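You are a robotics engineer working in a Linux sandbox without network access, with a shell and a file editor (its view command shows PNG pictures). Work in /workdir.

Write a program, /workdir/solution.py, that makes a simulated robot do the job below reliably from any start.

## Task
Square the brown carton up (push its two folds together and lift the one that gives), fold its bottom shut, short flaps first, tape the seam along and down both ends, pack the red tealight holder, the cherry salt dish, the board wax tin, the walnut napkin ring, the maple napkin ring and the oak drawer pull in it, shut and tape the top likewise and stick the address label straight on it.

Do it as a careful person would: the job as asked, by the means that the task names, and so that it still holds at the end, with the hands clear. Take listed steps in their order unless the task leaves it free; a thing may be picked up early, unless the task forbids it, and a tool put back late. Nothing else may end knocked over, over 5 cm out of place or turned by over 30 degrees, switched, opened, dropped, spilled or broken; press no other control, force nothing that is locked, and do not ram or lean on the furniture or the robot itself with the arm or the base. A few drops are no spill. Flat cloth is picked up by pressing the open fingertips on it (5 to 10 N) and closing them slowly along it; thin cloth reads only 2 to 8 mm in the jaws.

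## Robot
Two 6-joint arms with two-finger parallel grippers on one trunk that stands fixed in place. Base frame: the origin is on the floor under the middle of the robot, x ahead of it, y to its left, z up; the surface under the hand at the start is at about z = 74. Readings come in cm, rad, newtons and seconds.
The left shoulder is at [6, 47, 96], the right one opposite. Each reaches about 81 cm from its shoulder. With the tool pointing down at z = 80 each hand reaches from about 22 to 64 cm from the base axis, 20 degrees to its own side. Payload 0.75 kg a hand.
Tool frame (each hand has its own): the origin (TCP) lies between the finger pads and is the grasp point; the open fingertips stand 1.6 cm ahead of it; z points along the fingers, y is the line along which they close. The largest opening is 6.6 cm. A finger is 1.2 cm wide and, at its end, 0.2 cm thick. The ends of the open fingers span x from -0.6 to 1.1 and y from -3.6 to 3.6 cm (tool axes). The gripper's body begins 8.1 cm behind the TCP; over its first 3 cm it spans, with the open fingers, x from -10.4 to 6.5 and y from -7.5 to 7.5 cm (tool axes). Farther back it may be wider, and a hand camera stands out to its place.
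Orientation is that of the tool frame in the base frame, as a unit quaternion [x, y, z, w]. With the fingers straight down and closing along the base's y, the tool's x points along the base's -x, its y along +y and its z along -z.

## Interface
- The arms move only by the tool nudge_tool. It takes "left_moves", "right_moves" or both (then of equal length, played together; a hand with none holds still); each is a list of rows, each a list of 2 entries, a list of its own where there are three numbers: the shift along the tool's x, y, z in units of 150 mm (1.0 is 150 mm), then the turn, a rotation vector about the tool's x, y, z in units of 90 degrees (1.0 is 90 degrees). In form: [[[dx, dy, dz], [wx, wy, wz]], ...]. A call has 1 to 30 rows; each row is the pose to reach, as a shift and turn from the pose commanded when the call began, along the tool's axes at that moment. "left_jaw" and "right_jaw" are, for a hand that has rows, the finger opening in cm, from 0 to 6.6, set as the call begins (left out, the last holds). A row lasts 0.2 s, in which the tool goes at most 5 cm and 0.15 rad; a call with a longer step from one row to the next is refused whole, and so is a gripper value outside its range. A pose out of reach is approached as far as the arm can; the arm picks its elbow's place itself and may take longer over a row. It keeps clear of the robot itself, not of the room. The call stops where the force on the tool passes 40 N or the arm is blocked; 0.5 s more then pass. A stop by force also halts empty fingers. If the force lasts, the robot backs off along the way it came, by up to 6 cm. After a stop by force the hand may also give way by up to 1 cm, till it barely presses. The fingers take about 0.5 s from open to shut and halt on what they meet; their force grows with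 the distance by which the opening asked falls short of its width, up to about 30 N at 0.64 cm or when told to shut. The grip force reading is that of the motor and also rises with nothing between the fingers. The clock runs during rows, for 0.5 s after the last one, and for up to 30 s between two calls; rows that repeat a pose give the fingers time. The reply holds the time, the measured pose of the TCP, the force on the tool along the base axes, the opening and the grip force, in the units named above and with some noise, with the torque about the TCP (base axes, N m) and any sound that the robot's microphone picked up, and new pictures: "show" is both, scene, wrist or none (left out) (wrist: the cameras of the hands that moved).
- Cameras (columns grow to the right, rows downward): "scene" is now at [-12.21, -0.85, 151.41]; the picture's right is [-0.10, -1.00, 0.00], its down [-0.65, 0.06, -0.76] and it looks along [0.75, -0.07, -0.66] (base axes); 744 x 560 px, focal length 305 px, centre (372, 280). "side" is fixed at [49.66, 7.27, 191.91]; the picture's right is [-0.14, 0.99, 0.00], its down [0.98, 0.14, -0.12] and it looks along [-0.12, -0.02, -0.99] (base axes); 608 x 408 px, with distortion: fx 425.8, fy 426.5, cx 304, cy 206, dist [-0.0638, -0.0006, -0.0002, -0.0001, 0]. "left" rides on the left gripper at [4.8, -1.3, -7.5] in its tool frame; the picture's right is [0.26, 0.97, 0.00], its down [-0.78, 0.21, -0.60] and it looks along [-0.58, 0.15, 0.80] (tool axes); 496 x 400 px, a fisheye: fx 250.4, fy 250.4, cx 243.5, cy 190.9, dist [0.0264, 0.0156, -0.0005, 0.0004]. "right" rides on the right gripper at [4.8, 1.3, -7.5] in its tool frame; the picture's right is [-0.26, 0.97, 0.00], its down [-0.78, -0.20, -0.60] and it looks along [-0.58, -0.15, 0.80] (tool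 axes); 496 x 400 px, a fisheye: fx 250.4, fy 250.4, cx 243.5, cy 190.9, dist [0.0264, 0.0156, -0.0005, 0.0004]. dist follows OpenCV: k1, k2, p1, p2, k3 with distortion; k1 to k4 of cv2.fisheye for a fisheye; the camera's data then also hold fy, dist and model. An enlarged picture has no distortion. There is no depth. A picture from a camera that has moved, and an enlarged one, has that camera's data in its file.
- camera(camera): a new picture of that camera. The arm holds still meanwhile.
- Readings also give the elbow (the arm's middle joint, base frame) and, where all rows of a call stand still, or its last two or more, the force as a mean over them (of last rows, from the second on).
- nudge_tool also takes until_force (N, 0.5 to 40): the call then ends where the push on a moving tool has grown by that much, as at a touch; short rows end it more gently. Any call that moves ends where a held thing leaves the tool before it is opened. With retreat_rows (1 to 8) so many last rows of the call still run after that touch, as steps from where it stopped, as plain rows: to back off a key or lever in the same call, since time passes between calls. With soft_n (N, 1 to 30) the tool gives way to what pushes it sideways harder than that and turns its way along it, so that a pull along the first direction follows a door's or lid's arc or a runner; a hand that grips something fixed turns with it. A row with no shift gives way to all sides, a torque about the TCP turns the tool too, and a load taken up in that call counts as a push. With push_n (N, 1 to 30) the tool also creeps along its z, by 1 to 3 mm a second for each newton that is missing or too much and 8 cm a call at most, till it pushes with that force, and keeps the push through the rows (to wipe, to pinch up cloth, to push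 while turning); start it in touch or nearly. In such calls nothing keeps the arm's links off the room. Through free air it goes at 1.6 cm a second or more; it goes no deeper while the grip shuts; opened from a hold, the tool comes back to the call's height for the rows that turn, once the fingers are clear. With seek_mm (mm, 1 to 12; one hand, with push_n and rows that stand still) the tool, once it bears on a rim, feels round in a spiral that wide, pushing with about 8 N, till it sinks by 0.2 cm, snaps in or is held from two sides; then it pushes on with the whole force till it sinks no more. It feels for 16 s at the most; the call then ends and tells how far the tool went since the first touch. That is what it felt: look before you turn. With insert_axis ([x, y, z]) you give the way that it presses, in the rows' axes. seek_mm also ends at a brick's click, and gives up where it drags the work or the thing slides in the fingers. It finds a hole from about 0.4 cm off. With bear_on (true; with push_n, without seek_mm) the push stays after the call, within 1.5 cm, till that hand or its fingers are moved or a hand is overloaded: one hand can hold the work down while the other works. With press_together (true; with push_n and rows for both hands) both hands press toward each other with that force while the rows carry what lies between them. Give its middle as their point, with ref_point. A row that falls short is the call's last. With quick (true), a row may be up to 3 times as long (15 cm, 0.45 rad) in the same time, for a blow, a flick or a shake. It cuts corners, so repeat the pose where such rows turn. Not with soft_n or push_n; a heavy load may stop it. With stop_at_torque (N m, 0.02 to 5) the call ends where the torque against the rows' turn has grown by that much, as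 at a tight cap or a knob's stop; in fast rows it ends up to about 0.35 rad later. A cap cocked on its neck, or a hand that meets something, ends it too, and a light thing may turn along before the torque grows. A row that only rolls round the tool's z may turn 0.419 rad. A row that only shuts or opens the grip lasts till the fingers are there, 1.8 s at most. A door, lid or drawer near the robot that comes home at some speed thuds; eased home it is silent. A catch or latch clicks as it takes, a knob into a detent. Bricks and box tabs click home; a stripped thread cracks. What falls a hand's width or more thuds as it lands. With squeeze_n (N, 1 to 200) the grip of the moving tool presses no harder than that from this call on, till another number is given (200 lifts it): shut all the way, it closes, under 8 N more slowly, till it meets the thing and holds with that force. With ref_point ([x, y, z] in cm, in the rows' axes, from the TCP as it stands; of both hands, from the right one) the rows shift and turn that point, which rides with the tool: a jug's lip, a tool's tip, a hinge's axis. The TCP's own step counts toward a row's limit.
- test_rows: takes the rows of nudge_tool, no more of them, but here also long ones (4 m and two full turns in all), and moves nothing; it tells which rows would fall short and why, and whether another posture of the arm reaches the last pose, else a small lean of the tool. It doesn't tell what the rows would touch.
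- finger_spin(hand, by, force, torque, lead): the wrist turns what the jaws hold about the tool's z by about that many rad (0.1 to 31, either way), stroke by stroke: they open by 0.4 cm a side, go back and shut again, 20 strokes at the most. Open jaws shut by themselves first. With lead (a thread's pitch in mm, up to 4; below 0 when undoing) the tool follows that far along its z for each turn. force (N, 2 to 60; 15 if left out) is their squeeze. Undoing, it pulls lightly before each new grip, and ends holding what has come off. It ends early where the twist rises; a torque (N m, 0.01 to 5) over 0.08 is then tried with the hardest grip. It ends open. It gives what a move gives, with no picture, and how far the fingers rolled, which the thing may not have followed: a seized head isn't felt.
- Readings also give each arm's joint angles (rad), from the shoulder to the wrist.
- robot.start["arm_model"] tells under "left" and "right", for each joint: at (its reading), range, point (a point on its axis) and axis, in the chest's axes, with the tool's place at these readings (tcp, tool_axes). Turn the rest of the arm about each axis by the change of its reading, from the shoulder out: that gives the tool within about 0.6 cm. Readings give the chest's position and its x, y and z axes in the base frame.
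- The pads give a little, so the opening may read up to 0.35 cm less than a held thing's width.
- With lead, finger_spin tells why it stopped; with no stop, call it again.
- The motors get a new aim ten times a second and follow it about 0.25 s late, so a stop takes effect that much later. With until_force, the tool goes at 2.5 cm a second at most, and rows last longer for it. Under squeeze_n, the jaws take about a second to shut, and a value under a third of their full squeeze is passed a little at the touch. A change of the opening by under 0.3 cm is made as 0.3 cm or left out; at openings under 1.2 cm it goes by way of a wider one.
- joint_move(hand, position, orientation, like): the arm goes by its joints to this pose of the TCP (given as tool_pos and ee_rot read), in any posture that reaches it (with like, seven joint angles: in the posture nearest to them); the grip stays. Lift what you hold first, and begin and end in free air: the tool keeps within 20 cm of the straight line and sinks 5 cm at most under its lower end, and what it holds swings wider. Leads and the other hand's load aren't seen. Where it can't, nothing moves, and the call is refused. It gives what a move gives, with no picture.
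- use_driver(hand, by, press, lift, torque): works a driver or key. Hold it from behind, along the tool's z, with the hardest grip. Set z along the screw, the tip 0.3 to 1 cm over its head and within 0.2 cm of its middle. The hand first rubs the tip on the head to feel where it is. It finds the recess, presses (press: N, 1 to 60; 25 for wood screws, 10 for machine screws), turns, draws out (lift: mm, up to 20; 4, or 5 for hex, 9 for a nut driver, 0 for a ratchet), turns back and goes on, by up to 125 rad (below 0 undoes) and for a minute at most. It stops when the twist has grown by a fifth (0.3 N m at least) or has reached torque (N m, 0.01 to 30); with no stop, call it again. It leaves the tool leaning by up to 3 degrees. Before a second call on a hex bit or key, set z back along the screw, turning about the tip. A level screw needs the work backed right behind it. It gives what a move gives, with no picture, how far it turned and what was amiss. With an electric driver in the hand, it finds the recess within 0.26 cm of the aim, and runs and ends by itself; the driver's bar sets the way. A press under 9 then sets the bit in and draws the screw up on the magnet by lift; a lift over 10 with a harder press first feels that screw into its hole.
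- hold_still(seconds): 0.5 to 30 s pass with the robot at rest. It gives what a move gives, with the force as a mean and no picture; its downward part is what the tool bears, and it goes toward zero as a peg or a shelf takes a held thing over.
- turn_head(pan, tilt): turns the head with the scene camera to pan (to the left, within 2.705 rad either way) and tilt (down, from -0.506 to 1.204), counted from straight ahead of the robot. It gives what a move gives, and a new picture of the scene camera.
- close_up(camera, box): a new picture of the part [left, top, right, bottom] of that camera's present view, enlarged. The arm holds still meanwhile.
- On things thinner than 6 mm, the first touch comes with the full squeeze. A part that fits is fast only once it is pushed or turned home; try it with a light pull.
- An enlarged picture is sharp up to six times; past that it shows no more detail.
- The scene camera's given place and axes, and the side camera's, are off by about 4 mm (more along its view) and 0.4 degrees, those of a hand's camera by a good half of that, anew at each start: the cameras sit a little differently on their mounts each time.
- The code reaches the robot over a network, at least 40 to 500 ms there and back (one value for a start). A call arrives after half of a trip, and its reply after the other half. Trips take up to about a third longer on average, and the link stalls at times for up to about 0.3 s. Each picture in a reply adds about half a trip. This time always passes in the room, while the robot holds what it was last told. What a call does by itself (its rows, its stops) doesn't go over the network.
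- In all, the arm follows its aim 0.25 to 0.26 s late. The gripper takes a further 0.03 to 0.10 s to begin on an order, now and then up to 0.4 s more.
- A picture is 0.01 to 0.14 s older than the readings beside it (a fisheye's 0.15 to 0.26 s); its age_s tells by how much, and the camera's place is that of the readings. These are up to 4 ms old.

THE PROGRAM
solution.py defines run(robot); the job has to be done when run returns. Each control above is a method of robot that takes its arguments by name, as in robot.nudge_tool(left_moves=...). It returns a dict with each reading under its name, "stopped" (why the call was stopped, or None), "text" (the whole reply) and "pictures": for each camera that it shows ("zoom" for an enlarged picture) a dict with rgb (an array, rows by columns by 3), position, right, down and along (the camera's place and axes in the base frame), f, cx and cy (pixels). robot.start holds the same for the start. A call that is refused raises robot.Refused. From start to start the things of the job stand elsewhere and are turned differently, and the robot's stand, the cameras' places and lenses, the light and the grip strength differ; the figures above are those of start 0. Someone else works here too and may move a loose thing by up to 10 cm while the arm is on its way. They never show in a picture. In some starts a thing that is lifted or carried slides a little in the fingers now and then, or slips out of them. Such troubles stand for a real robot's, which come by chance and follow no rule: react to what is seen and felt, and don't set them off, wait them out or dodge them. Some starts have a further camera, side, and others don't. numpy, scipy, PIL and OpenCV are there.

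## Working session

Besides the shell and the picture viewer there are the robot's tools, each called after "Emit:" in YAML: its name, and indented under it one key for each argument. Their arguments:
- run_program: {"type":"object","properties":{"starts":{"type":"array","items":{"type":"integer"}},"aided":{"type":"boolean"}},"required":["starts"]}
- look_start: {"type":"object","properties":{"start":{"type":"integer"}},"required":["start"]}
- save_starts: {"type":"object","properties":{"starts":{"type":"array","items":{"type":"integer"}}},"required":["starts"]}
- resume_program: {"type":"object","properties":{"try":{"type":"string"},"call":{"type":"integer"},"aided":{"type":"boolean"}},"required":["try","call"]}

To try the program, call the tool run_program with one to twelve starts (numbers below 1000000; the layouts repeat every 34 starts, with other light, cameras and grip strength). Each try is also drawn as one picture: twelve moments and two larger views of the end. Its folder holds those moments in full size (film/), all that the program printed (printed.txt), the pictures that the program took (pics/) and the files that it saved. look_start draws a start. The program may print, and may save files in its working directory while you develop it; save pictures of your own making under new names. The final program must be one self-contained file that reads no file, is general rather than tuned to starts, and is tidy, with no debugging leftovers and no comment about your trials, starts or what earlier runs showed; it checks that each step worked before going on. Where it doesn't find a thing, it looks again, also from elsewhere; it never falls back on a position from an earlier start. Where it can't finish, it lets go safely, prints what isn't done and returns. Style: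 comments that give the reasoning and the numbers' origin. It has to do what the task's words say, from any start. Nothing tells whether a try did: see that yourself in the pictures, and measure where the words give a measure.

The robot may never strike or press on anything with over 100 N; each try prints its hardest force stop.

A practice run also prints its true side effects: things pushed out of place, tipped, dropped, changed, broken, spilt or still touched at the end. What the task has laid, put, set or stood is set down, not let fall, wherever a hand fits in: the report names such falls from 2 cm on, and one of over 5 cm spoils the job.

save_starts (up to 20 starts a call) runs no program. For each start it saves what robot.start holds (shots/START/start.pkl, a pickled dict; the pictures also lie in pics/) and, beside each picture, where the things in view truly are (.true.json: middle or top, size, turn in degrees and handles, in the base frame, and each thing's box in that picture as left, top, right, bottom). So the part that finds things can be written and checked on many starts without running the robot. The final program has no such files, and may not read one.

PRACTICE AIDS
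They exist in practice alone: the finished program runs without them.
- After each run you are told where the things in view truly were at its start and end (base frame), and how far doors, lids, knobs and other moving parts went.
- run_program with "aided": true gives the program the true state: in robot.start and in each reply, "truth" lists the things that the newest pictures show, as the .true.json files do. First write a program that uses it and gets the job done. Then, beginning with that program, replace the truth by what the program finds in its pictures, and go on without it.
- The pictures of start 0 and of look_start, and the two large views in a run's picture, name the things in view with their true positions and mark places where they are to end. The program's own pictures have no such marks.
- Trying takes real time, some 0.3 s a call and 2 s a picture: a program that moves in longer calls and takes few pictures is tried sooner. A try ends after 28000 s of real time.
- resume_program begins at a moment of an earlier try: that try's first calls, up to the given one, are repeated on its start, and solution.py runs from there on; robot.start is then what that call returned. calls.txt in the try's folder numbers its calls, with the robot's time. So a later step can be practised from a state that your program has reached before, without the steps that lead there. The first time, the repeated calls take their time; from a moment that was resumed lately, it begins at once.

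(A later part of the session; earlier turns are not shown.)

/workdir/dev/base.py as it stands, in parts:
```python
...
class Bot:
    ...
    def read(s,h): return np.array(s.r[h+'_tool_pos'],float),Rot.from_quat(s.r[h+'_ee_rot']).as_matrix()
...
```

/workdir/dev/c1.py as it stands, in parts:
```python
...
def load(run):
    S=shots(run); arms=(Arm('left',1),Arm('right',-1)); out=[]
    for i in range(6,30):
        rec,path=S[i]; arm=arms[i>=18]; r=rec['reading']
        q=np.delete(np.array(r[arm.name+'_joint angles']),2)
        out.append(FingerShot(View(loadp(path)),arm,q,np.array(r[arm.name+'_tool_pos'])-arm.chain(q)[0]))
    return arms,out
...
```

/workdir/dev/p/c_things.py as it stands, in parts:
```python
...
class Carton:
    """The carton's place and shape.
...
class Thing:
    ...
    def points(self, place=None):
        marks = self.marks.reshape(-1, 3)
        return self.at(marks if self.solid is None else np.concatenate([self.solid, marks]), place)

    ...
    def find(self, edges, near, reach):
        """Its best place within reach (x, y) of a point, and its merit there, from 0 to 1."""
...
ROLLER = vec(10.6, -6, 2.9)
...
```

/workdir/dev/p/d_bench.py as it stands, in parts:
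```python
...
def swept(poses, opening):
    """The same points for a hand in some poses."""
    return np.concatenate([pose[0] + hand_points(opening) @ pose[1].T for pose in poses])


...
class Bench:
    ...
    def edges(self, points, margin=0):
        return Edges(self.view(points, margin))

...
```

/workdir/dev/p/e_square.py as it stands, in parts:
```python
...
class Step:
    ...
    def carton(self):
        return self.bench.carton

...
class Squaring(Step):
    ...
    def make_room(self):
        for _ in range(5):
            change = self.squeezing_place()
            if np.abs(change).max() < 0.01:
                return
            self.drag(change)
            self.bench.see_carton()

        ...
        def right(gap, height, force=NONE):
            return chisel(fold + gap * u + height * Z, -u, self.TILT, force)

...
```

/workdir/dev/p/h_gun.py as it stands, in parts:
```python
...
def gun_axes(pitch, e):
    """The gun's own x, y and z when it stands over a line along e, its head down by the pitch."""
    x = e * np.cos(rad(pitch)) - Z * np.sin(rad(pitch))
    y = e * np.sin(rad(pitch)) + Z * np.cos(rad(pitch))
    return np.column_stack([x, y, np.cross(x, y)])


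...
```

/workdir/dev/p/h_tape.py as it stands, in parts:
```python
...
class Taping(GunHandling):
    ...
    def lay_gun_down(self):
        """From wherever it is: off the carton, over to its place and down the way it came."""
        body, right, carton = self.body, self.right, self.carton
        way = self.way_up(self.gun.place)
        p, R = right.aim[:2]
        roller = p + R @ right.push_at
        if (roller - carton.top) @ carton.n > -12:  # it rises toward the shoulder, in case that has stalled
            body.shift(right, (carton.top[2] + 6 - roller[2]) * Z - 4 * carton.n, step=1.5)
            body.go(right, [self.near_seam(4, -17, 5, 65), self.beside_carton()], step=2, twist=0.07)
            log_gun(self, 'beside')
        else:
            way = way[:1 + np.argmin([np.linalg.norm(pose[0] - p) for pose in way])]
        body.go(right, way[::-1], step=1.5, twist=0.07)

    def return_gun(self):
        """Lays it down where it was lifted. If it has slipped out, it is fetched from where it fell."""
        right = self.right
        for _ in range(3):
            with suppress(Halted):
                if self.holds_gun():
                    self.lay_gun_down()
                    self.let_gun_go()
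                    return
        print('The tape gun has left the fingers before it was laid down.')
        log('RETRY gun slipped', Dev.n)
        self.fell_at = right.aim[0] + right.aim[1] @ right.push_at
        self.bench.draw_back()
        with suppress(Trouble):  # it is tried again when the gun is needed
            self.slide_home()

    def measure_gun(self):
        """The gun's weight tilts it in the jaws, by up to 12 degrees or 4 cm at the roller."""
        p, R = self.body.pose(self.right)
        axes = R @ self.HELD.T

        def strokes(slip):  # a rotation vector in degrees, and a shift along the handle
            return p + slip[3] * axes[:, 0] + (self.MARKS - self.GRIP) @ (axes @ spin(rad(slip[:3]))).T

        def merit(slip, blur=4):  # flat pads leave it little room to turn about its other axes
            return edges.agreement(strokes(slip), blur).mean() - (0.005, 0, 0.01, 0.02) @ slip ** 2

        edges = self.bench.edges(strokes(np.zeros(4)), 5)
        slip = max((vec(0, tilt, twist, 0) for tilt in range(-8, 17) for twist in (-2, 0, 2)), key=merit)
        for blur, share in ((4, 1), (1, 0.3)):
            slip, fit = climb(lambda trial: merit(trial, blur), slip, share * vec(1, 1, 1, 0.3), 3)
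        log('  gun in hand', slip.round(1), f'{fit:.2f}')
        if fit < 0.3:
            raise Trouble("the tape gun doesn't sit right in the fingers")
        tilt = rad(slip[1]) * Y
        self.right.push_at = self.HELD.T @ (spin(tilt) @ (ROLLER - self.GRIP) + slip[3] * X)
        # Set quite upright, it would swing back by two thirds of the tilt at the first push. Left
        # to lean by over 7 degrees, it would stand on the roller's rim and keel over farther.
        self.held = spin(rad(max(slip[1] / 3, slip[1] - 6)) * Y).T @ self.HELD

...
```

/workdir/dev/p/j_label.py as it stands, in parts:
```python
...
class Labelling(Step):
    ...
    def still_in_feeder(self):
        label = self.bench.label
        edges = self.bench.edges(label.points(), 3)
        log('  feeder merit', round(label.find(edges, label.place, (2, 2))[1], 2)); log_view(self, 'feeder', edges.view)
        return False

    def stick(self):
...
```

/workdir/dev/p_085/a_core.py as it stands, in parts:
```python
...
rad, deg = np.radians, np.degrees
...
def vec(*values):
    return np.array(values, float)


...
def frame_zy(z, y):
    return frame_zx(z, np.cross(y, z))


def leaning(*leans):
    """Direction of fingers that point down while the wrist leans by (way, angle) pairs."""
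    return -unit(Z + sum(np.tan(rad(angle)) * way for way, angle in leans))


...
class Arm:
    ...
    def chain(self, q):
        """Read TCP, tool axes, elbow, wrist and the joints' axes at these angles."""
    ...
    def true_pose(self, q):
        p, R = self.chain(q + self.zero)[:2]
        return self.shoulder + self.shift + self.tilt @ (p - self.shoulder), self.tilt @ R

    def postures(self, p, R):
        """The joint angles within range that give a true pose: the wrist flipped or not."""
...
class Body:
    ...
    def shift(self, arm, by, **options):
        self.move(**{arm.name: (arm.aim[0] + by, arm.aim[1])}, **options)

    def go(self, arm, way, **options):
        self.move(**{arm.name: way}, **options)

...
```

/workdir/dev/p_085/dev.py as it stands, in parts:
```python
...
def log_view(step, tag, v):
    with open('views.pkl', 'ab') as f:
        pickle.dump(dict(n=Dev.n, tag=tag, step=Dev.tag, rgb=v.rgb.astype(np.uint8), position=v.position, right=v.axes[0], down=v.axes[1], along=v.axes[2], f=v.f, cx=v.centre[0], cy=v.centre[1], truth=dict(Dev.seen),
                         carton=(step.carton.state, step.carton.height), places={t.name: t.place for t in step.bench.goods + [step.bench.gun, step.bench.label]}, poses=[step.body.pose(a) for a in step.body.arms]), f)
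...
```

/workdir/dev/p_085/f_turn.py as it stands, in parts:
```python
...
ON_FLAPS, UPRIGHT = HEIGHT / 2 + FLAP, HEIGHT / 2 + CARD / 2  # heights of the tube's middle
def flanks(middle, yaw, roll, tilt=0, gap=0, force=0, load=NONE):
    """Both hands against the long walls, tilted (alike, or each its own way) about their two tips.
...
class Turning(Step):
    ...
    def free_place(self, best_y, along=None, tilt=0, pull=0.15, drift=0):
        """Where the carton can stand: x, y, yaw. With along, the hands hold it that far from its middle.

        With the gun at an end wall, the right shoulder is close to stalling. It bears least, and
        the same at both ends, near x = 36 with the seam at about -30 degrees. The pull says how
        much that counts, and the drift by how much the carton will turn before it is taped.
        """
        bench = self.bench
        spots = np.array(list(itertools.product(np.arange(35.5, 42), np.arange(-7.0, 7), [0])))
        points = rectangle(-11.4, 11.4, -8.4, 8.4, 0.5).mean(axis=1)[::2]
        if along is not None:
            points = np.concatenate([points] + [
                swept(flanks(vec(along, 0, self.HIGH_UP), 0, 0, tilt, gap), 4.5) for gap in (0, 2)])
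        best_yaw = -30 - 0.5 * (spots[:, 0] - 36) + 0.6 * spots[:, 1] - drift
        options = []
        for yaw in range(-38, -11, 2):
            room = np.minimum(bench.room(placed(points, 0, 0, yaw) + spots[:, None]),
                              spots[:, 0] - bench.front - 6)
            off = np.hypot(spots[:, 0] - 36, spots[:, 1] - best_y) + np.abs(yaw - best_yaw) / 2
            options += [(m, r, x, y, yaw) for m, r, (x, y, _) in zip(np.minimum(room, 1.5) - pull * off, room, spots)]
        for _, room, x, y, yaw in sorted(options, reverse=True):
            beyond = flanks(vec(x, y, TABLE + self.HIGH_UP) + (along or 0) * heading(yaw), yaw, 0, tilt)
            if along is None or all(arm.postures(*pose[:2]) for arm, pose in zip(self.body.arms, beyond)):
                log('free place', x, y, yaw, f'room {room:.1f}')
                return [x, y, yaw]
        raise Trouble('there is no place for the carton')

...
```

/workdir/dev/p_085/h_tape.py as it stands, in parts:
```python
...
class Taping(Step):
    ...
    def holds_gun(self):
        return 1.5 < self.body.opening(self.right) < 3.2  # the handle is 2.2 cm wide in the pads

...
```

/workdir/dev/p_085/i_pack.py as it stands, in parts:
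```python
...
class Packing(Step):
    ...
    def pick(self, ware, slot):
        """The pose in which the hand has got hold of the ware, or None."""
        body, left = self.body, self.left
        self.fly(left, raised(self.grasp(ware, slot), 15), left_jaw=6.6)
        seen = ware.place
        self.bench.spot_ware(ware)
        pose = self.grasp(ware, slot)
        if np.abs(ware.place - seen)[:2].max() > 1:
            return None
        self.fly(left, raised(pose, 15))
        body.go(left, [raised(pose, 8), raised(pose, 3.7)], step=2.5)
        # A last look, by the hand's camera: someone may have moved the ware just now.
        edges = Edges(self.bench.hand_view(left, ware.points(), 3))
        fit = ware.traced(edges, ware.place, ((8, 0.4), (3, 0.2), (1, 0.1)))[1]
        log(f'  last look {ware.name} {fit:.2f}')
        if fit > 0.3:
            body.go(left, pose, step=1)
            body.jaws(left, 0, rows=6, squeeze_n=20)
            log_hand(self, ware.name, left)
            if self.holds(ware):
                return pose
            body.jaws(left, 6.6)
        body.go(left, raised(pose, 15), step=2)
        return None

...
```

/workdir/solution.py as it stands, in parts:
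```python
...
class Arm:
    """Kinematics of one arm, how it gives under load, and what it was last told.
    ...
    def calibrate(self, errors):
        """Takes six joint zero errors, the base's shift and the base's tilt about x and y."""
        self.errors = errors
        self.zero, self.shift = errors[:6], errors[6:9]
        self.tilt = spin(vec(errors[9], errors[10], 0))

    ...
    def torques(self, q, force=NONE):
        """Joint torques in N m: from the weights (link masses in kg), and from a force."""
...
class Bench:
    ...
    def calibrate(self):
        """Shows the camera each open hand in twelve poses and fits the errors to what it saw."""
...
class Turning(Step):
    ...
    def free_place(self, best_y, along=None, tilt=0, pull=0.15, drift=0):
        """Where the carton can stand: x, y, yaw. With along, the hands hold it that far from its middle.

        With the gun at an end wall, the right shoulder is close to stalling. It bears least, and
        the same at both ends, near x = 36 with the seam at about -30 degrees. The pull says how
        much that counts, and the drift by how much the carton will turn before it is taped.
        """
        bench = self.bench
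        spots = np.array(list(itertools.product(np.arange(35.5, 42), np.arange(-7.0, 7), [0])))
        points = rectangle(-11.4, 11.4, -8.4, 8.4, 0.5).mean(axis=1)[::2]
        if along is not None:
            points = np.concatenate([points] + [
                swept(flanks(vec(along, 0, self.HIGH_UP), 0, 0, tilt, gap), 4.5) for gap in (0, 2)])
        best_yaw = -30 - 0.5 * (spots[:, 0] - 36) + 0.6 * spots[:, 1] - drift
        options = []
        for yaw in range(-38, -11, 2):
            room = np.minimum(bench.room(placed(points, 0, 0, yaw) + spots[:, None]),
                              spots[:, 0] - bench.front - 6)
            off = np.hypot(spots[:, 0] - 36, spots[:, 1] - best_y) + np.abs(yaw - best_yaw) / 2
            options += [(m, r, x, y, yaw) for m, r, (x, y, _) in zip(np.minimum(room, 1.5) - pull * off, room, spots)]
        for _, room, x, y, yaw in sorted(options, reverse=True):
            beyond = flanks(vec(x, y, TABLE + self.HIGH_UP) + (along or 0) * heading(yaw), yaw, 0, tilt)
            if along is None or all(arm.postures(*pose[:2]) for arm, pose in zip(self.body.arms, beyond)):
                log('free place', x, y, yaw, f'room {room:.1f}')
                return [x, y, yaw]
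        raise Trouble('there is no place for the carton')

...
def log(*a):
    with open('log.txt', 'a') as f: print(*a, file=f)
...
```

View /workdir/runs/091_start30/film.png

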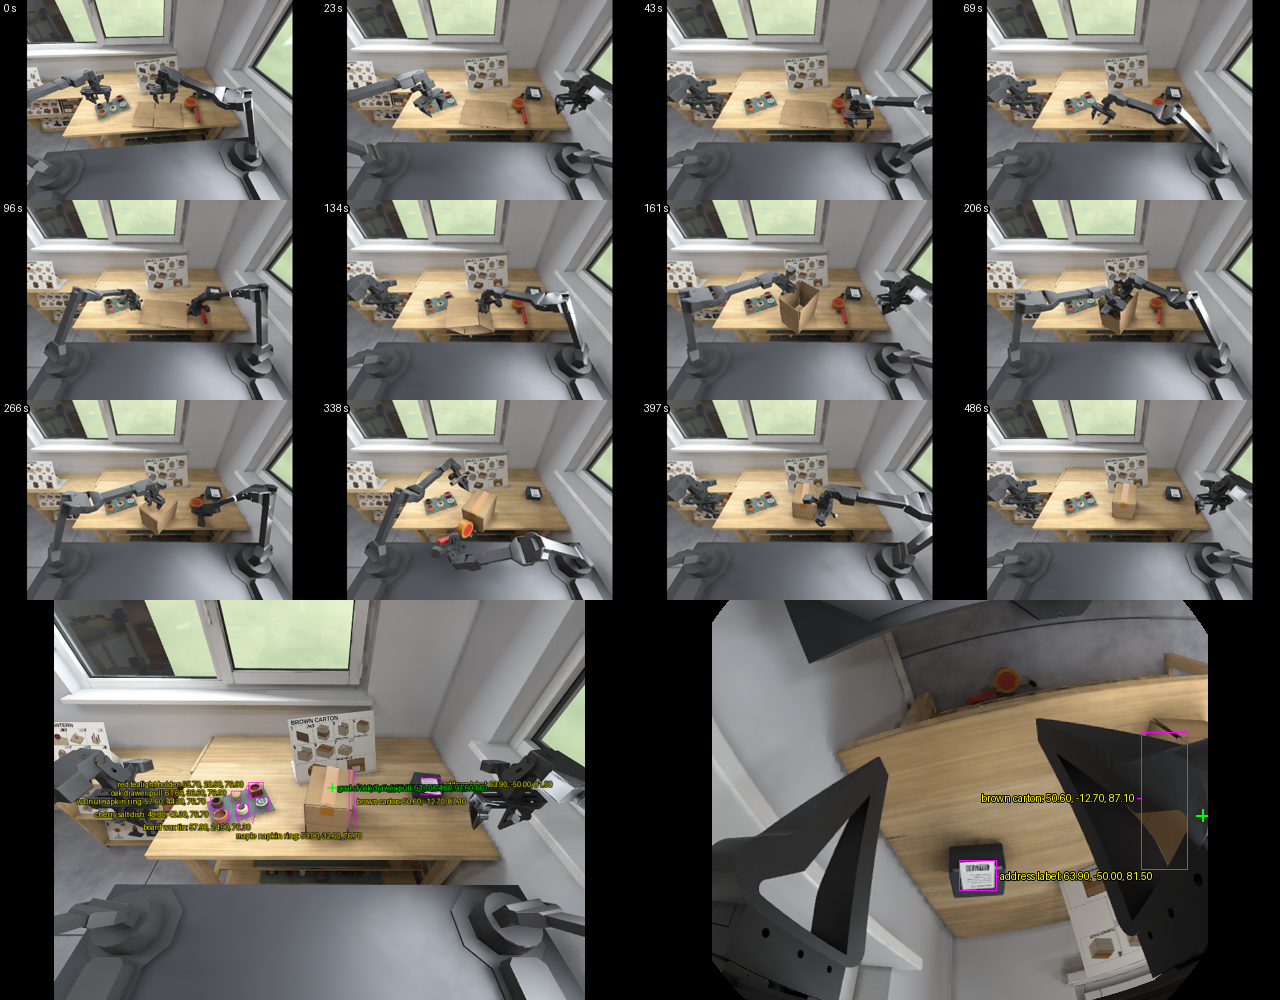

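```bash
cd /workdir; grep -h "free place" runs/091_*/log.txt | tr '\n' ';' | sed 's/free place//g' | cut -c1-1500; echo; cat runs/091_start30/places.txt | cut -c1-100; echo; cat > /tmp/s1.py <<'E'
import sys,glob,pickle,re
import numpy as np
g={}; exec(open('/workdir/solution.py').read().split('# ================================ development')[0],g); globals().update(g)
def loadp(f):
    o=[]; f=open(f,'rb')
    while True:
        try: o.append(pickle.load(f))
        except EOFError: return o
for d in sorted(glob.glob('/workdir/runs/091_*')+glob.glob('/workdir/runs/087_*')):
    M={m['n']:m for m in loadp(d+'/moves.pkl')}; o=d[-12:]
    for l in open(d+'/log.txt'):
        m=re.match(r'\s+\[(\d+)\] \((-12.6, -1.45, 38, 0, 0|-12.6, -1.[0-9]+, 3[0-9], 0, 0|12.6, -5, 105, 0, 0)\).*lag (\S+).* C (\S+) y(\S+)',l)
        if m and int(m[1]) in M:
            mv=M[int(m[1])]; a=Arm('right',-1); a.calibrate(mv['zero']['right']); a.load=mv['load']['right']; q=mv['rows'][-1]['right'][2]
            o+=f" | {m[2][:2]} {a.torques(q)[0][1]:.1f} z{m[3].split(',')[2]}"+(f" C{m[4][:-5]} {m[5]}" if m[2][0]=='-' else '')
    print(o)
E
python3 /tmp/s1.py
```

```text
 35.5 -2.0 -34 room 2.8; 38.5 1.0 -22 room 1.8; 36.5 0.0 -30 room 3.9; 35.5 -2.0 -34 room 2.8; 38.5 1.0 -22 room 1.8; 36.5 0.0 -30 room 3.9; 35.5 -2.0 -34 room 2.8; 38.5 1.0 -22 room 1.8; 36.5 0.0 -30 room 3.9; 35.5 -2.0 -34 room 2.8; 40.5 -3.0 -26 room 1.9; 36.5 0.0 -30 room 3.9; 36.5 -2.0 -34 room 2.2; 38.5 1.0 -22 room 1.8; 36.5 0.0 -30 room 2.2; 35.5 -2.0 -34 room 2.8; 38.5 1.0 -22 room 1.8; 36.5 0.0 -30 room 3.9; 35.5 -2.0 -34 room 2.8; 38.5 0.0 -22 room 1.6; 36.5 0.0 -30 room 3.9; 35.5 -2.0 -34 room 2.8; 38.5 1.0 -22 room 1.8; 36.5 0.0 -30 room 3.9; 35.5 -2.0 -34 room 2.8; 38.5 1.0 -22 room 1.8; 36.5 0.0 -30 room 3.9;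 41.5 -1.0 -36 room 2.2; 35.5 -2.0 -34 room 2.8; 38.5 1.0 -22 room 1.8; 36.5 0.0 -30 room 3.9; 36.5 -2.0 -34 room 2.2; 38.5 1.0 -22 room 1.8; 36.5 0.0 -30 room 2.2;

{'front': 33.25, 'back': 76.0, 'tape gun': [54.55, -33.53, 356.25], 'board of goods': [57.88, 34.55,

/087_start15 | 12 9.7 z0.2 | -1 10.0 z0.1 C35.4,-1.5 -30 | 12 9.6 z0.2 | -1 9.9 z-0.1 C35.4,-1.6 -30 | 12 10.6 z0.1 | -1 10.5 z-0.1 C36.9,0. -30
/087_start16 | 12 9.4 z0.0 | -1 10.4 z0.2 C34.2,-1.4 -31 | 12 10.3 z0.0 | -1 10.5 z0.1 C36.5,-1. -30
/087_start18 | 12 9.5 z0.1 | -1 10.4 z0.2 C35.0,-1.1 -31 | 12 10.1 z0.0 | -1 10.8 z0.0 C37.0,-0. -33
/087_start20 | 12 9.6 z0.0 | -1 10.5 z0.2 C34.7,-1.0 -31 | 12 9.6 z0.1 | -1 10.5 z0.2 C34.7,-1.1 -30 | 12 10.3 z0.0 | -1 10.3 z0.2 C35.6,-0. -28 | 12 10.3 z0.0 | -1 10.3 z0.1 C35.6,-0. -28 | 12 10.4 z0.0 | -1 10.5 z0.1 C35.6,-0. -28
/087_start23 | 12 9.6 z0.0 | -1 10.0 z0.1 C34.5,-1.3 -30 | 12 10.2 z0.1 | -1 10.1 z-0.0 C36.1,-0. -29
/087_start26 | 12 11.2 z-0.0 | -1 10.6 z0.1 C40.8,-0.5 -31 | 12 11.1 z0.0 | -1 11.1 z0.0 C40.4,0. -33
/087_start28 | 12 9.8 z0.2 | -1 10.2 z0.2 C34.7,-1.4 -30 | 12 10.5 z0.1 | -1 10.8 z0.1 C37.2,-0. -32
/087_start29 | 12 9.6 z0.0 | -1 10.1 z0.2 C34.5,-1.2 -30 | 12 9.9 z0.1 | -1 10.4 z0.1 C34.9,-0. -30
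s/087_start3 | 12 9.8 z-0.1 | -1 10.3 z0.2 C34.7,-1.0 -29 | 12 10.3 z-0.0 | -1 10.5 z0.2 C35.8,-0. -28
/087_start31 | 12 9.4 z0.0 | -1 10.7 z0.2 C35.0,-1.2 -33 | 12 10.5 z0.1 | -1 10.9 z0.1 C36.9,0. -30
/087_start32
/087_start33 | 12 9.9 z0.1 | -1 10.4 z0.2 C35.4,-1.1 -31 | 12 10.6 z0.1 | -1 10.5 z0.0 C36.5,-0. -29
s/091_start0 | 12 9.5 z0.0 | -1 10.5 z0.3 C34.4,-1.4 -31 | 12 10.3 z-0.1 | -1 10.7 z0.2 C36.3,-0. -29
/091_start11 | 12 9.6 z-0.0 | -1 10.4 z0.1 C35.2,-1.3 -32 | 12 10.6 z-0.1 | -1 10.5 z-0.0 C37.0,-0. -30
/091_start14 | 12 9.5 z0.1 | -1 10.3 z0.3 C33.9,-1.2 -30 | 12 10.2 z-0.0 | -1 11.0 z0.0 C36.2,0. -33
/091_start15 | 12 9.7 z0.1 | -1 10.2 z0.1 C35.1,-1.2 -31 | 12 10.5 z0.1 | -1 10.6 z-0.1 C37.5,0. -31
/091_start19 | 12 10.2 z-0.0 | -1 10.1 z0.1 C35.2,-1.5 -31 | 12 10.4 z0.1 | -1 10.4 z0.2 C35.9,-1. -29 | 12 10.6 z0.1 | -1 10.3 z0.1 C36.0,-0. -29
s/091_start2 | 12 9.5 z0.1 | -1 10.5 z0.2 C34.8,-1.6 -32 | 12 10.3 z0.1 | -1 10.8 z0.1 C36.8,-0. -32
/091_start20 | 12 9.5 z0.0 | -1 10.5 z0.2 C34.5,-1.5 -31 | 12 10.2 z0.0 | -1 10.4 z0.2 C35.7,-0. -29
/091_start25 | 12 9.4 z0.1 | -1 10.7 z0.2 C34.0,-0.4 -33 | 12 10.6 z0.1 | -1 11.0 z0.0 C37.2,1. -32
/091_start27 | 12 9.2 z-0.0 | -1 10.9 z0.3 C34.7,-1.6 -33 | 12 10.6 z-0.0 | -1 10.9 z0.2 C37.0,0. -29
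/091_start30 | 12 10.1 z-0.0 | -1 12.0 z-3.4 C40.7,0.1 -40
s/091_start6 | 12 9.3 z0.2 | -1 11.1 z0.2 C35.0,-1.7 -36 | 12 10.8 z-0.0 | -1 10.9 z-0.2 C37.8,-0. -30
s/091_start8 | 12 9.9 z0.1 | -1 10.6 z0.2 C35.5,-0.8 -31 | 12 10.9 z0.1 | -1 10.7 z-0.2 C37.8,0. -30
```

```bash
cd /workdir; cat > /tmp/s2.py <<'E'
exec(open('/tmp/s1.py').read().split('for d in')[0])
np.set_printoptions(precision=1,suppress=True,linewidth=200)
M={m['n']:m for m in loadp('/workdir/runs/091_start30/moves.pkl')}
for n in range(155,169):
    if n not in M: continue
    mv=M[n]; a=Arm('right',-1); a.calibrate(mv['zero']['right']); a.load=mv['load']['right']; r=mv['reading']
    if 'right' not in mv['rows'][-1]: continue
    q=np.delete(r['right_joint angles'],2); p,R=a.true_pose(q); aim=mv['rows'][-1]['right']
    print(n,len(mv['rows']),'aim',aim[1][0],'at',p,'wrist',a.chain(q)[3],'tau %.1f/%.1f'%(a.torques(aim[2])[0][1],a.torques(q)[0][1]),'F',r['right_force'],r['right_gripper_width'])
a.load=M[155]['load']['right']; a.calibrate(np.zeros(11))
def tau(x,y,yaw,along,up,pitch,h=ON_FLAPS,slant=30):
    HELD=frame_zy(leaning((-X,slant)),-Y); a.load=[(Taping.WEIGHT,HELD.T@(Taping.MIDDLE-Taping.GRIP))]
    c=Carton([x,y,yaw,90]+[90]*8,h); ax=gun_axes(pitch,c.e); R=ax@HELD; p=c.top+along*c.e+up*Z-R@(HELD.T@(ROLLER-Taping.GRIP))
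    q=a.postures(p,R)
    return a.torques(q[0])[0][1] if q else np.nan
for lab,k in (('base',{}),('x+2',dict(x=42.7)),('y-3',dict(y=-3)),('yaw+4',dict(yaw=-36)),('pitch44',dict(pitch=44)),('slant20',dict(slant=20)),('upright',dict(h=UPRIGHT))):
    b=dict(x=40.7,y=0,yaw=-40,pitch=38); b.update(k); f=dict(b); f['pitch']=105
    print(lab,'near %.2f far %.2f'%(tau(along=-12.6,up=-1.45,**b),tau(along=14.1,up=-5,**{**f,'pitch':94})), 'air %.2f'%tau(along=17,up=3,**{**f,'pitch':88}),'out %.2f %.2f'%(tau(along=-16,up=0,**{**f,'pitch':65}),tau(along=-16,up=6,**{**f,'pitch':72})))
E
python3 /tmp/s2.py; cat runs/0[78]*/places.txt 2>/dev/null | grep -o "'front': [0-9.]*" | sort | uniq -c | tr '\n' ' '
```

```text
155 20 aim [ 23.5  14.7 112.8] at [ 23.7  14.5 113.1] wrist [  8.    5.1 121.5] tau 11.3/11.3 F [0.2, -8.4, -6.3] 2.17
156 15 aim [ 20.7  16.9 105.8] at [ 20.7  17.5 102.4] wrist [  3.4   9.7 109. ] tau 12.0/12.1 F [-2.3, 27.5, -6.5] 2.17
157 5 aim [ 21.1  17.4 105.8] at [ 20.7  17.7 104.3] wrist [  3.6   9.7 111. ] tau 12.1/12.2 F [-2.3, -2.8, -5.8] 2.27
158 10 aim [ 21.3  17.6 101.8] at [ 21.3  17.5 101.8] wrist [  4.    9.6 108. ] tau 12.1/12.2 F [-2.9, 2.7, -2.3] 2.27
161 8 aim [ 24.3  14.5 105. ] at [22.7 16.4 95.9] wrist [  6.1   8.9 104.3] tau 11.3/12.0 F [-0.2, -6.2, -4.1] 2.28
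162 12 aim [ 20.1  13.3 111.9] at [21.6 16.  95.8] wrist [  5.    9.  104.7] tau 11.2/12.0 F [-0.3, 3.1, -3.1] 2.26
163 12 aim [ 18.9  12.9 111.4] at [20.5 15.6 96.8] wrist [  4.    9.1 106.1] tau 11.1/11.9 F [-0.8, 0.8, -3.2] 2.26
164 10 aim [ 17.9  12.5 110.8] at [19.5 15.  97.5] wrist [  3.    9.2 107.1] tau 11.1/11.9 F [-0.5, 0.8, -2.6] 2.26
166 22 aim [19.5 14.8 76.1] at [20.  15.6 86.5] wrist [ 3.2  9.3 95.4] tau 12.1/12.1 F [-0.3, 2.8, 2.6] 2.26
167 1 aim [20.  15.6 86.6] at [19.9 15.8 87.6] wrist [ 3.1  9.2 96.2] tau 12.1/12.1 F [-0.4, 7.0, -6.8] 4.76
168 9 aim [17.4 14.7 98. ] at [17.3 14.7 98.8] wrist [  0.5   8.2 107.7] tau 9.4/9.4 F [-0.8, 5.6, -6.3] 4.78
base near 12.02 far 9.98 air 9.96 out 11.08 10.82
x+2 near 12.06 far 10.40 air 10.40 out 11.18 10.96
y-3 near 11.27 far 9.61 air 9.57 out 10.31 10.01
yaw+4 near 11.47 far 10.35 air 10.36 out 10.61 10.37
pitch44 near 11.72 far 9.98 air 9.96 out 11.08 10.82
slant20 near 11.60 far 9.79 air 9.70 out 10.73 10.41
upright near 12.09 far 10.17 air 9.99 out 11.11 10.71
      3 'front': 22.0       6 'front': 22.5       1 'front': 22.75      24 'front': 23.0      14 'front': 23.25       8 'front': 23.5       3 'front': 23.75       1 'front': 26.75       1 'front': 27.0       1 'front': 27.5       4 'front': 27.75       4 'front': 28.0       9 'front': 28.25       1 'front': 28.5       2 'front': 31.25       2 'front': 31.5       2 'front': 32.25       4 'front': 33.75 
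```

```bash
cd /workdir; echo "-- 6"; grep -B4 -A3 "RETRY" runs/091_start6/log.txt | cut -c1-200; echo "-- 11"; grep -B8 -A1 "RETRY" runs/091_start11/log.txt | cut -c1-175; echo "-- 19"; grep -B17 "RETRY" runs/091_start19/log.txt | grep -v "^  spot" | cut -c1-150;  grep -h "feeder merit" runs/091_*/log.txt | tr '\n' ' '; grep -h "gun in hand" runs/091_*/log.txt | awk '{print $NF}' | tr '\n' ' '
```

```text
-- 6
== spread at call 218
  spot red tealight holder 3.0 [29.5 48.4 10.5] 0.75
  last look red tealight holder 0.76
  [224] stopped: stopped in row 4 (left hand): the force on the tool passed its limit at 48 N (the readings are from after the stop); the commanded pose is now the measured one
RETRY [224] stopped in row 4 (left hand): the force on the tool passed its limit at 48 N (the readings are from after the stop); the commanded pose is now the measured one ['g', 'pack', '<genexpr>', '
[224] x | l tip=30.6,48.4,78.8 e=0.0,0.0,0.0 F=2,-0,6 w=6.6 | r tip=24.8,-44.1,102.2 e=0.0,0.0,0.0 F=0,0,1 w=0.0
C 36.9,-0.5,5.2 y-29 t90 w89 t lnan rnan f-48 b-49
  [229] seen 36.7,-0.1,-28.6,90.0 [-47  -1 -47  -1] fit 0.70 | C 36.9,-0.5,5.2 y-29 t90 w89 t lnan r-0 f-48 b-49
-- 11
  [333] held: l lag 0.0,0.1,0.1 w 6.48 | C 37.0,-0.2,5.2 y-30 t90 w90
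  [334] seen 36.8,0.1,-30.0,90.0 [90 90 90 90] fit 0.54 | C 37.0,-0.2,5.2 y-30 t90 w90 t l90 r90 f90 b90
  spot tape gun 3.0 [ 46.5 -26.6 351.8] 0.63
  [340] gun gripped: r lag -0.0,0.0,0.1 w 2.16 | C 37.0,-0.2,5.2 y-30 t90 w90
  [341] stands: roller 32.6,-19.1,-5.4 rigid 33.3,-19.6,-5.1 p44 lean 0 lag 0.1,0.1,0.2 w 2.16 M 0.13 H -4.2,-0.1,-0.4  f90 b90 C 37.0,-0.2,5.2 y-30 
  [342] beside: roller 17.9,-16.7,-5.8 rigid 18.5,-17.2,-5.5 p44 lean -1 lag -0.2,-0.2,-0.2 w 2.16 M 0.31 H -4.2,-0.0,-0.3  f90 b90 C 37.0,-0.2,5.2 y-30 
  gun in hand [0.5 9.  0.2 0. ] 0.14
  [346] beside: roller 17.9,-16.5,-5.7 rigid 18.5,-17.0,-5.4 p44 lean -1 lag -0.1,-0.1,-0.2 w 2.16 M 0.24 H -4.1,-0.1,-0.4  f90 b90 C 37.0,-0.2,5.2 y-30 
RETRY [350] the tape gun doesn't sit right in the fingers ['g', 'seal', 'run', 'lay_strip', 'measure_gun']
[350] x | l tip=32.9,1.6,84.6 e=0.0,0.1,0.1 F=1,-2,17 w=6.51 | r tip=37.9,-28.0,89.0 e=-0.0,-0.0,0.1 F=0,0,-2 w=4.98
-- 19
  [328] (8.3, 1.35, 90, 0, 8): roller 8.5,1.2,1.6 rigid 8.2,0.9,2.4 p89 lean 9 lag -0.1,-0.2,1.0 w 2.16 M 0.28 H -0.8,-0.1,-2.8 rip f90 b90 C 35.9,-1.
  [329] (6.5, 1.35, 88, 0, 8): roller 7.3,1.0,1.6 rigid 7.3,0.5,2.4 p87 lean 9 lag 0.5,-0.5,1.0 w 2.16 M 0.13 H -0.8,-0.1,-2.8  f90 b90 C 35.9,-1.0,5.
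  [333] (1.5, 1.35, 83, 0, 8): roller 1.8,1.1,1.6 rigid 1.9,0.5,2.3 p83 lean 10 lag 0.2,-0.3,0.9 w 2.16 M 0.03 H -0.8,-0.1,-2.8 rip,rip f90 b90 C 35.9
  [334] (-4, 1.35, 77, 0, 8): roller -2.9,1.2,1.6 rigid -3.0,0.7,2.4 p76 lean 9 lag 0.7,-0.2,0.9 w 2.16 M -0.28 H -0.8,-0.0,-2.7 rip,rip f90 b90 C 35.
  [335] (-9.8, 1.35, 72, 0, 8): roller -8.1,1.0,1.5 rigid -8.6,0.6,2.3 p70 lean 9 lag 0.7,-0.1,0.8 w 2.16 M -0.40 H -0.8,0.0,-2.7 rip,rip f90 b90 C 35
  [336] (-14, 2.3, 55, 0, 0): roller -13.3,0.7,1.9 rigid -14.0,0.3,2.5 p54 lean 8 lag 0.1,0.0,0.1 w 2.16 M 0.37 H -0.8,0.1,-2.6  f90 b90 C 35.9,-1.0,5
  [337] (-12.6, -1.45, 38, 0, 0): roller -12.9,1.2,-2.0 rigid -13.4,0.5,-1.3 p39 lean 9 lag -0.5,0.2,0.2 w 2.16 M 0.52 H -0.7,-0.1,-2.6  f90 b90 C 35.
  [338] (-12.6, -1.45, 38, -6, 0): roller -13.1,1.5,-2.0 rigid -12.4,0.4,-0.0 p38 lean 11 lag -1.2,0.3,-0.3 w 2.27 M 1.47 H -0.5,-0.4,-2.6 rip f90 b90
  [339] (-12.6, -5.4, 38, -6, 0): roller -12.9,1.4,-5.1 rigid -12.2,1.0,-2.8 p36 lean 11 lag -1.5,0.4,0.2 w 2.34 M 1.35 H -0.5,-0.4,-2.6  f90 b90 C 36
  [342] (-12.6, -5.2, 53, -3, 0): roller -13.6,0.9,-5.9 rigid -12.2,0.2,-4.1 p55 lean 10 lag -0.8,0.2,0.2 w 2.34 M 0.41 H -0.5,-0.4,-2.7 snap,rip,snap
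  [343] (-14.6, -4, 55, 0, 0): roller -16.3,1.0,-5.6 rigid -14.8,0.3,-4.0 p61 lean 9 lag 0.1,-0.1,-0.1 w 2.3 M 0.28 H -0.6,-0.4,-2.6  f90 b90 C 36.0,-
  [344] (-16, 6, 72, 0, 0): roller -17.0,1.2,4.8 rigid -16.4,0.3,5.9 p75 lean 9 lag -0.1,0.1,-0.2 w 2.23 M 0.17 H -0.5,-0.2,-2.6  f90 b90 C 36.0,-1.0,
  [346] beside: roller 14.0,-11.5,-8.9 rigid 15.0,-11.8,-7.5 p64 lean 18 lag -0.0,0.1,0.0 w 2.2 M 0.06 H -0.6,0.1,-2.7  f90 b90 C 36.0,-1.0,5.2 y-29 
  [357] seen 36.0,-0.6,-28.8,90.0 [90 90 90 90] fit 0.44 | C 36.0,-1.0,5.2 y-29 t90 w91 t lnan rnan fnan bnan
  end [7 7 7 7 6 6 7 6 6 6 6 6 6 6 6 6 6]
  seam [0 0 0 0 0 0 1 1 0 1 1 1]
  end [4 4 4 4 4 4 4 4 4 4 4 3 1 1 2 4 4]
RETRY [362] tape is missing on the near end ['g', 'seal', 'run', 'inspect']
  feeder merit 0.12   feeder merit 0.05   feeder merit 0.14   feeder merit 0.12   feeder merit 0.12   feeder merit 0.09   feeder merit 0.11   feeder merit 0.12   feeder merit 0.13   feeder merit 0.13   feeder merit 0.08 0.69 0.64 0.68 0.14 0.57 0.63 0.59 0.67 0.58 0.67 0.75 0.64 0.67 0.38 0.54 0.54 0.75 0.64 0.73 0.64 0.80 0.73 0.69 0.80 0.71 
```

```bash
cd /workdir; grep -A12 "RETRY" runs/091_start6/log.txt | tail -9 | cut -c1-140; cat > /tmp/s3.py <<'E'
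exec(open('/tmp/s1.py').read().split('for d in')[0])
np.set_printoptions(precision=2,suppress=True,linewidth=200)
M={m['n']:m for m in loadp('/workdir/runs/091_start6/moves.pkl')}
for n in list(range(219,226))+list(range(230,238)):
    if n not in M or 'left' not in M[n]['rows'][-1]: continue
    mv=M[n]; a=Arm('left',1); a.calibrate(mv['zero']['left']); r=mv['reading']
    q=np.delete(r['left_joint angles'],2); p,R=a.true_pose(q); aim=mv['rows'][-1]['left']
    H=swept([(p,R)],6.6); deck=np.maximum(H[:,0]-18,H[:,2]-83).min()
    print(n,len(mv['rows']),'aim',aim[1][0],'at',p,'z',R[:,2],'x',R[:,0],'q',deg(q).round(),'F',r['left_force'],'deck %.1f'%deck, H[np.argmin(H[:,0])])
E
python3 /tmp/s3.py; ls runs/091_start6/pics | sed -n '/22[0-9]/p;/23[0-9]/p' | grep png | tr '\n' ' '
```

```text
  spot red tealight holder 3.0 [32.1 46.6  7.6] 0.81
  spot red tealight holder 3.0 [32.1 46.6  7.6] 0.80
  last look red tealight holder 0.79
  [240] red tealight holder: l lag -0.2,0.0,-0.1 w 5.12 | C 36.9,-0.5,5.2 y-29 t90 w89
  [244] in: l lag 0.1,0.2,-0.0 w 5.12 | C 36.9,-0.5,5.2 y-29 t90 w89
     teal(-1.2,3.4,0.4)t4 C 36.9,-0.5,5.2 y-29 t90 w89
== p1 at call 246
  spot cherry salt dish 3.0 [41.4 32.9  0. ] 0.92
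  last look cherry salt dish 0.58
219 18 aim [29.62 48.74 92.78] at [29.62 48.56 92.8 ] z [ 0.04 -0.21 -0.98] x [-0.18  0.96 -0.21] q [-12. -19. 136.   9.  61. -95.] F [0.2, 0.2, 1.1] deck 8.1 [ 21.22  52.1  101.94]
221 1 aim [29.5  48.59 92.78] at [29.5 48.5 92.7] z [ 0.04 -0.21 -0.98] x [-0.18  0.96 -0.21] q [-12. -19. 137.   9.  61. -95.] F [2.5, 0.9, 0.1] deck 8.0 [ 21.13  52.06 101.86]
222 5 aim [29.5  48.59 81.48] at [29.46 48.58 81.82] z [ 0.04 -0.2  -0.98] x [-0.18  0.96 -0.2 ] q [ -12.   -1.  147.   16.   34. -105.] F [0.3, 0.4, 2.4] deck 4.7 [21.05 52.05 91.  ]
224 4 aim [29.5  48.59 77.78] at [30.55 48.75 80.29] z [ 0.08 -0.2  -0.98] x [-0.16  0.96 -0.21] q [ -12.    3.  147.   20.   29. -111.] F [1.8, -0.3, 6.0] deck 4.0 [21.77 52.34 89.04]
225 12 aim [30.26 49.36 98.  ] at [30.03 49.39 98.12] z [ 0.07 -0.2  -0.98] x [-0.17  0.96 -0.21] q [-14. -23. 129.   8.  71. -94.] F [1.5, -1.0, -2.8] deck 13.2 [ 21.33  52.91 107.  ]
230 18 aim [29.5  48.59 92.78] at [29.52 48.51 92.74] z [ 0.04 -0.21 -0.98] x [-0.18  0.96 -0.21] q [-12. -19. 137.   9.  61. -95.] F [-0.3, -0.2, 2.7] deck 8.0 [ 21.13  52.07 101.89]
233 34 aim [32.14 46.48 92.78] at [32.34 46.61 92.85] z [-0.03  0.21 -0.98] x [ 0.13 -0.97 -0.21] q [ 12. -11. 129. -17.  64. 118.] F [-3.0, 0.9, -0.1] deck 10.9 [ 24.63  46.92 100.81]
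236 34 aim [32.08 46.77 92.78] at [32.01 46.65 92.72] z [ 0.03 -0.21 -0.98] x [-0.13  0.97 -0.21] q [ -6. -14. 133.   9.  60. -92.] F [3.9, 1.2, 0.4] deck 10.5 [ 23.81  50.61 101.87]
237 5 aim [32.08 46.77 81.48] at [32.1  46.78 81.46] z [ 0.03 -0.21 -0.98] x [-0.14  0.97 -0.21] q [  -6.    3.  142.   16.   35. -102.] F [0.5, 0.9, 1.6] deck 6.0 [23.88 50.67 90.63]
220_zoom.png 224_zoom.png 
```

```bash
cd /workdir; for f in runs/08[4-9]_*/log.txt runs/091_*/log.txt; do grep -A1 "gun in hand" $f | paste - - 2>/dev/null | grep "gun in hand" | sed -E 's/.*gun in hand (\[[^]]*\]) ([0-9.]+).*( H [-0-9.,]+).*/\2 \1 \3/' | sed "s|$| ${f:5:11}|"; done | grep -E "^0\.[0-9]+ " | sort | awk 'NR<=12{print} END{print NR}' | cut -c1-100
```

```text
0.54 [ 0.6 14.4  0.6  0.3]  H -1.9,-0.1,-3.5 091_start20
0.57 [-0.4  4.2  0.6  0. ]  H -2.6,-0.4,-3.0 091_start11
0.58 [ 0.2 14.2 -0.1  0.2]  H -1.9,-0.2,-3.2 088_start20
0.59 [ 0.5 14.8  0.6  0.3]  H -1.9,-0.1,-3.3 085_start20
0.59 [-1.6 15.   0.9  0.3]  H -1.9,-0.1,-3.3 087_start20
0.59 [0.4 4.  1.  0. ]  H -2.4,0.1,-3.2 087_start26
0.60 [ 0.2 14.1  0.2  0.2]  H -2.0,-0.1,-3.3 087_start20
0.61 [0.  5.  1.3 0.1]  H -2.6,0.0,-3.0 087_start33
0.63 [-0.1  0.9  0.4  0. ]  H -3.0,-0.2,-2.4 088_start2/
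0.63 [-0.4  4.1  0.3 -0.1]  H -2.7,0.2,-2.9 091_start14
0.64 [-0.2  2.   0.   0.2]  H -2.5,-0.1,-2.9 091_start19
0.64 [-0.2  6.2  0.2 -0.1]  H -2.9,-0.2,-2.6 087_start29
52
```

```bash
cd /workdir; cat runs/08[4-9]_*/log.txt runs/091_*/log.txt | grep "gun in hand" | awk '{print $NF}' | sort | awk 'NR<=14{printf "%s ",$0} END{print "n="NR}'
cd dev/p; python3 - <<'E'
def sub(f,*pairs):
    s=open(f).read()
    for a,b in pairs:
        assert s.count(a)==1,(f,a,s.count(a)); s=s.replace(a,b)
    open(f,'w').write(s)
sub('f_turn.py',
("""        With the gun at an end wall, the right shoulder is close to stalling. It bears least, and
        the same at both ends, near x = 36 with the seam at about -30 degrees. The pull says how
        much that counts, and the drift by how much the carton will turn before it is taped.
""","""        With the gun at an end wall, the right shoulder bears 10.5 of the 11.8 N m that stall it.
        That is near x = 36 with the seam at about -30 degrees, where both ends load it alike;
        farther out the carton has to stand more to the right. The pull says how much that counts,
        and the drift by how much the carton will turn before it is taped.
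"""),
("""        best_yaw = -30 - 0.5 * (spots[:, 0] - 36) + 0.6 * spots[:, 1] - drift
""","""        beyond = spots[:, 0] - 36
        best_yaw = -30 - 0.4 * beyond + 0.3 * spots[:, 1] - drift
"""),
("np.hypot(spots[:, 0] - 36, spots[:, 1] - best_y) + np.abs","np.abs(beyond) + np.abs(spots[:, 1] - best_y + 0.45 * beyond) + np.abs"),
("""            beyond = flanks(vec(x, y,""","""            holding = flanks(vec(x, y,"""),
("zip(self.body.arms, beyond)","zip(self.body.arms, holding)"))
sub('h_tape.py',
("""        if (roller - carton.top) @ carton.n > -12:  # it rises toward the shoulder, in case that has stalled
            body.shift(right, (carton.top[2] + 6 - roller[2]) * Z - 4 * carton.n, step=1.5)
""","""        if (roller - carton.top) @ carton.n > -12:
            rise = carton.top[2] + 6 - roller[2]
            # A stalled shoulder lifts again only once the hand has come nearer to it.
            body.go(right, [(p + up * Z - 4 * carton.n, R) for up in (min(rise, 1), rise)], step=1.5)
"""),
("""        for _ in range(3):
            with suppress(Halted):
                if self.holds_gun():""","""        for _ in range(5):
            with suppress(Halted):
                if self.holds_gun():"""),
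("        if fit < 0.3:\n","        if fit < 0.45:  # it has slid farther than its weight takes it\n"))
sub('i_pack.py',("body.go(left, pose, step=1)\n","body.go(left, pose, step=1, until_force=20)\n"))
sub('j_label.py',
("""        edges = self.bench.edges(label.points(), 3)
        log('  feeder merit', round(label.find(edges, label.place, (2, 2))[1], 2)); log_view(self, 'feeder', edges.view)
        return False
""","""        return label.find(self.bench.edges(label.points(), 3), label.place, (2, 2))[1] > 0.4
"""))
E
./mk [a-w]_*.py dev.py x2.py; cd ..; export PYTHONPATH=.:$PYTHONPATH; OMP_NUM_THREADS=1 timeout 550 python3 mock4.py > /tmp/mock_new.txt 2>&1; grep -c '!' /tmp/mock_new.txt; cut -d' ' -f1-10 /tmp/mock_new.txt | awk '{k=$2$3$4$5$6$7$8$9$10; a[k]=a[k]" "$1} END{for(k in a) print k, a[k]}' | sort
```

```text
0.14 0.38 0.54 0.54 0.56 0.56 0.57 0.57 0.57 0.58 0.58 0.58 0.58 0.59 n=95
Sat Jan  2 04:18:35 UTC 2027
0
[36,-2,-34,36,-1,-16,36,0,-30]  29
[36,-2,-34,36,0,-16,36,0,-30]  21
[36,-2,-34,38,-1,-22,36,0,-30]  0 1 2 3 4 5 6 7 8 9 10 11 12 13 14 16 18 19 20 23 24 25 27 28 30 31 32 33
[36,-2,-34,38,0,-22,36,0,-30]  17
[36,-2,-34,40,-3,-26,36,0,-30]  15
[40,-4,-36,40,-2,-26,40,-2,-32]  22 26
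```

```bash
cd /workdir/dev; grep -n "front" mock4.py | cut -c1-300; grep "^22 \|^26 \|^0 " /tmp/mock_new.txt | cut -c1-700; for f in ../runs/0[789]*/places.txt; do echo "$(echo $f | sed 's/.*start\([0-9]*\).*/\1/') $(grep -o "'front': [0-9.]*" $f | cut -d' ' -f2)"; done | sort -n | awk '$2>25{a[$1]=$2} {s[$1]=1} END{for(k in a) printf "%s:%s ",k,a[k]; printf "\nunseen: "; for(i=0;i<34;i++) if(!(i in s)) printf "%d ",i}'
```

```text
27:    T=allthings(n); B=Bench(MB()); B.body.bench=B; B.body.gone=[]; B.front=28 if n in (1,5,8,9) or n>11 else 23.5; B.back=72
32:    if os.path.exists(f'/workdir/dev/fronts/{n}'):
33:        d=eval(open(f'/workdir/dev/fronts/{n}').read()); B.front,B.back=d['front'],d['back']
0 [36, -2, -34, 38, -1, -22, 36, 0, -30] gun[[0, 0, 0]] lab[-15.0, 30.0] 
22 [40, -4, -36, 40, -2, -26, 40, -2, -32] gun[[-2, 0, 0]] lab[-25.0, 30.0] pack.pack lim=1.3; pack.put lim=1.0
26 [40, -4, -36, 40, -2, -26, 40, -2, -32] gun[[0, 0, 0]] lab[-25.0, 30.0] over.quarter_t lim=2.2; pack.pack lim=0.9; pack.put lim=0.8
1:27.75 5:28.25 8:28.25 9:27.0 12:28.0 19:28.25 22:31.5 26:33.75 28:28.0 30:33.25 32:28.25 33:28.5 
unseen: 
```

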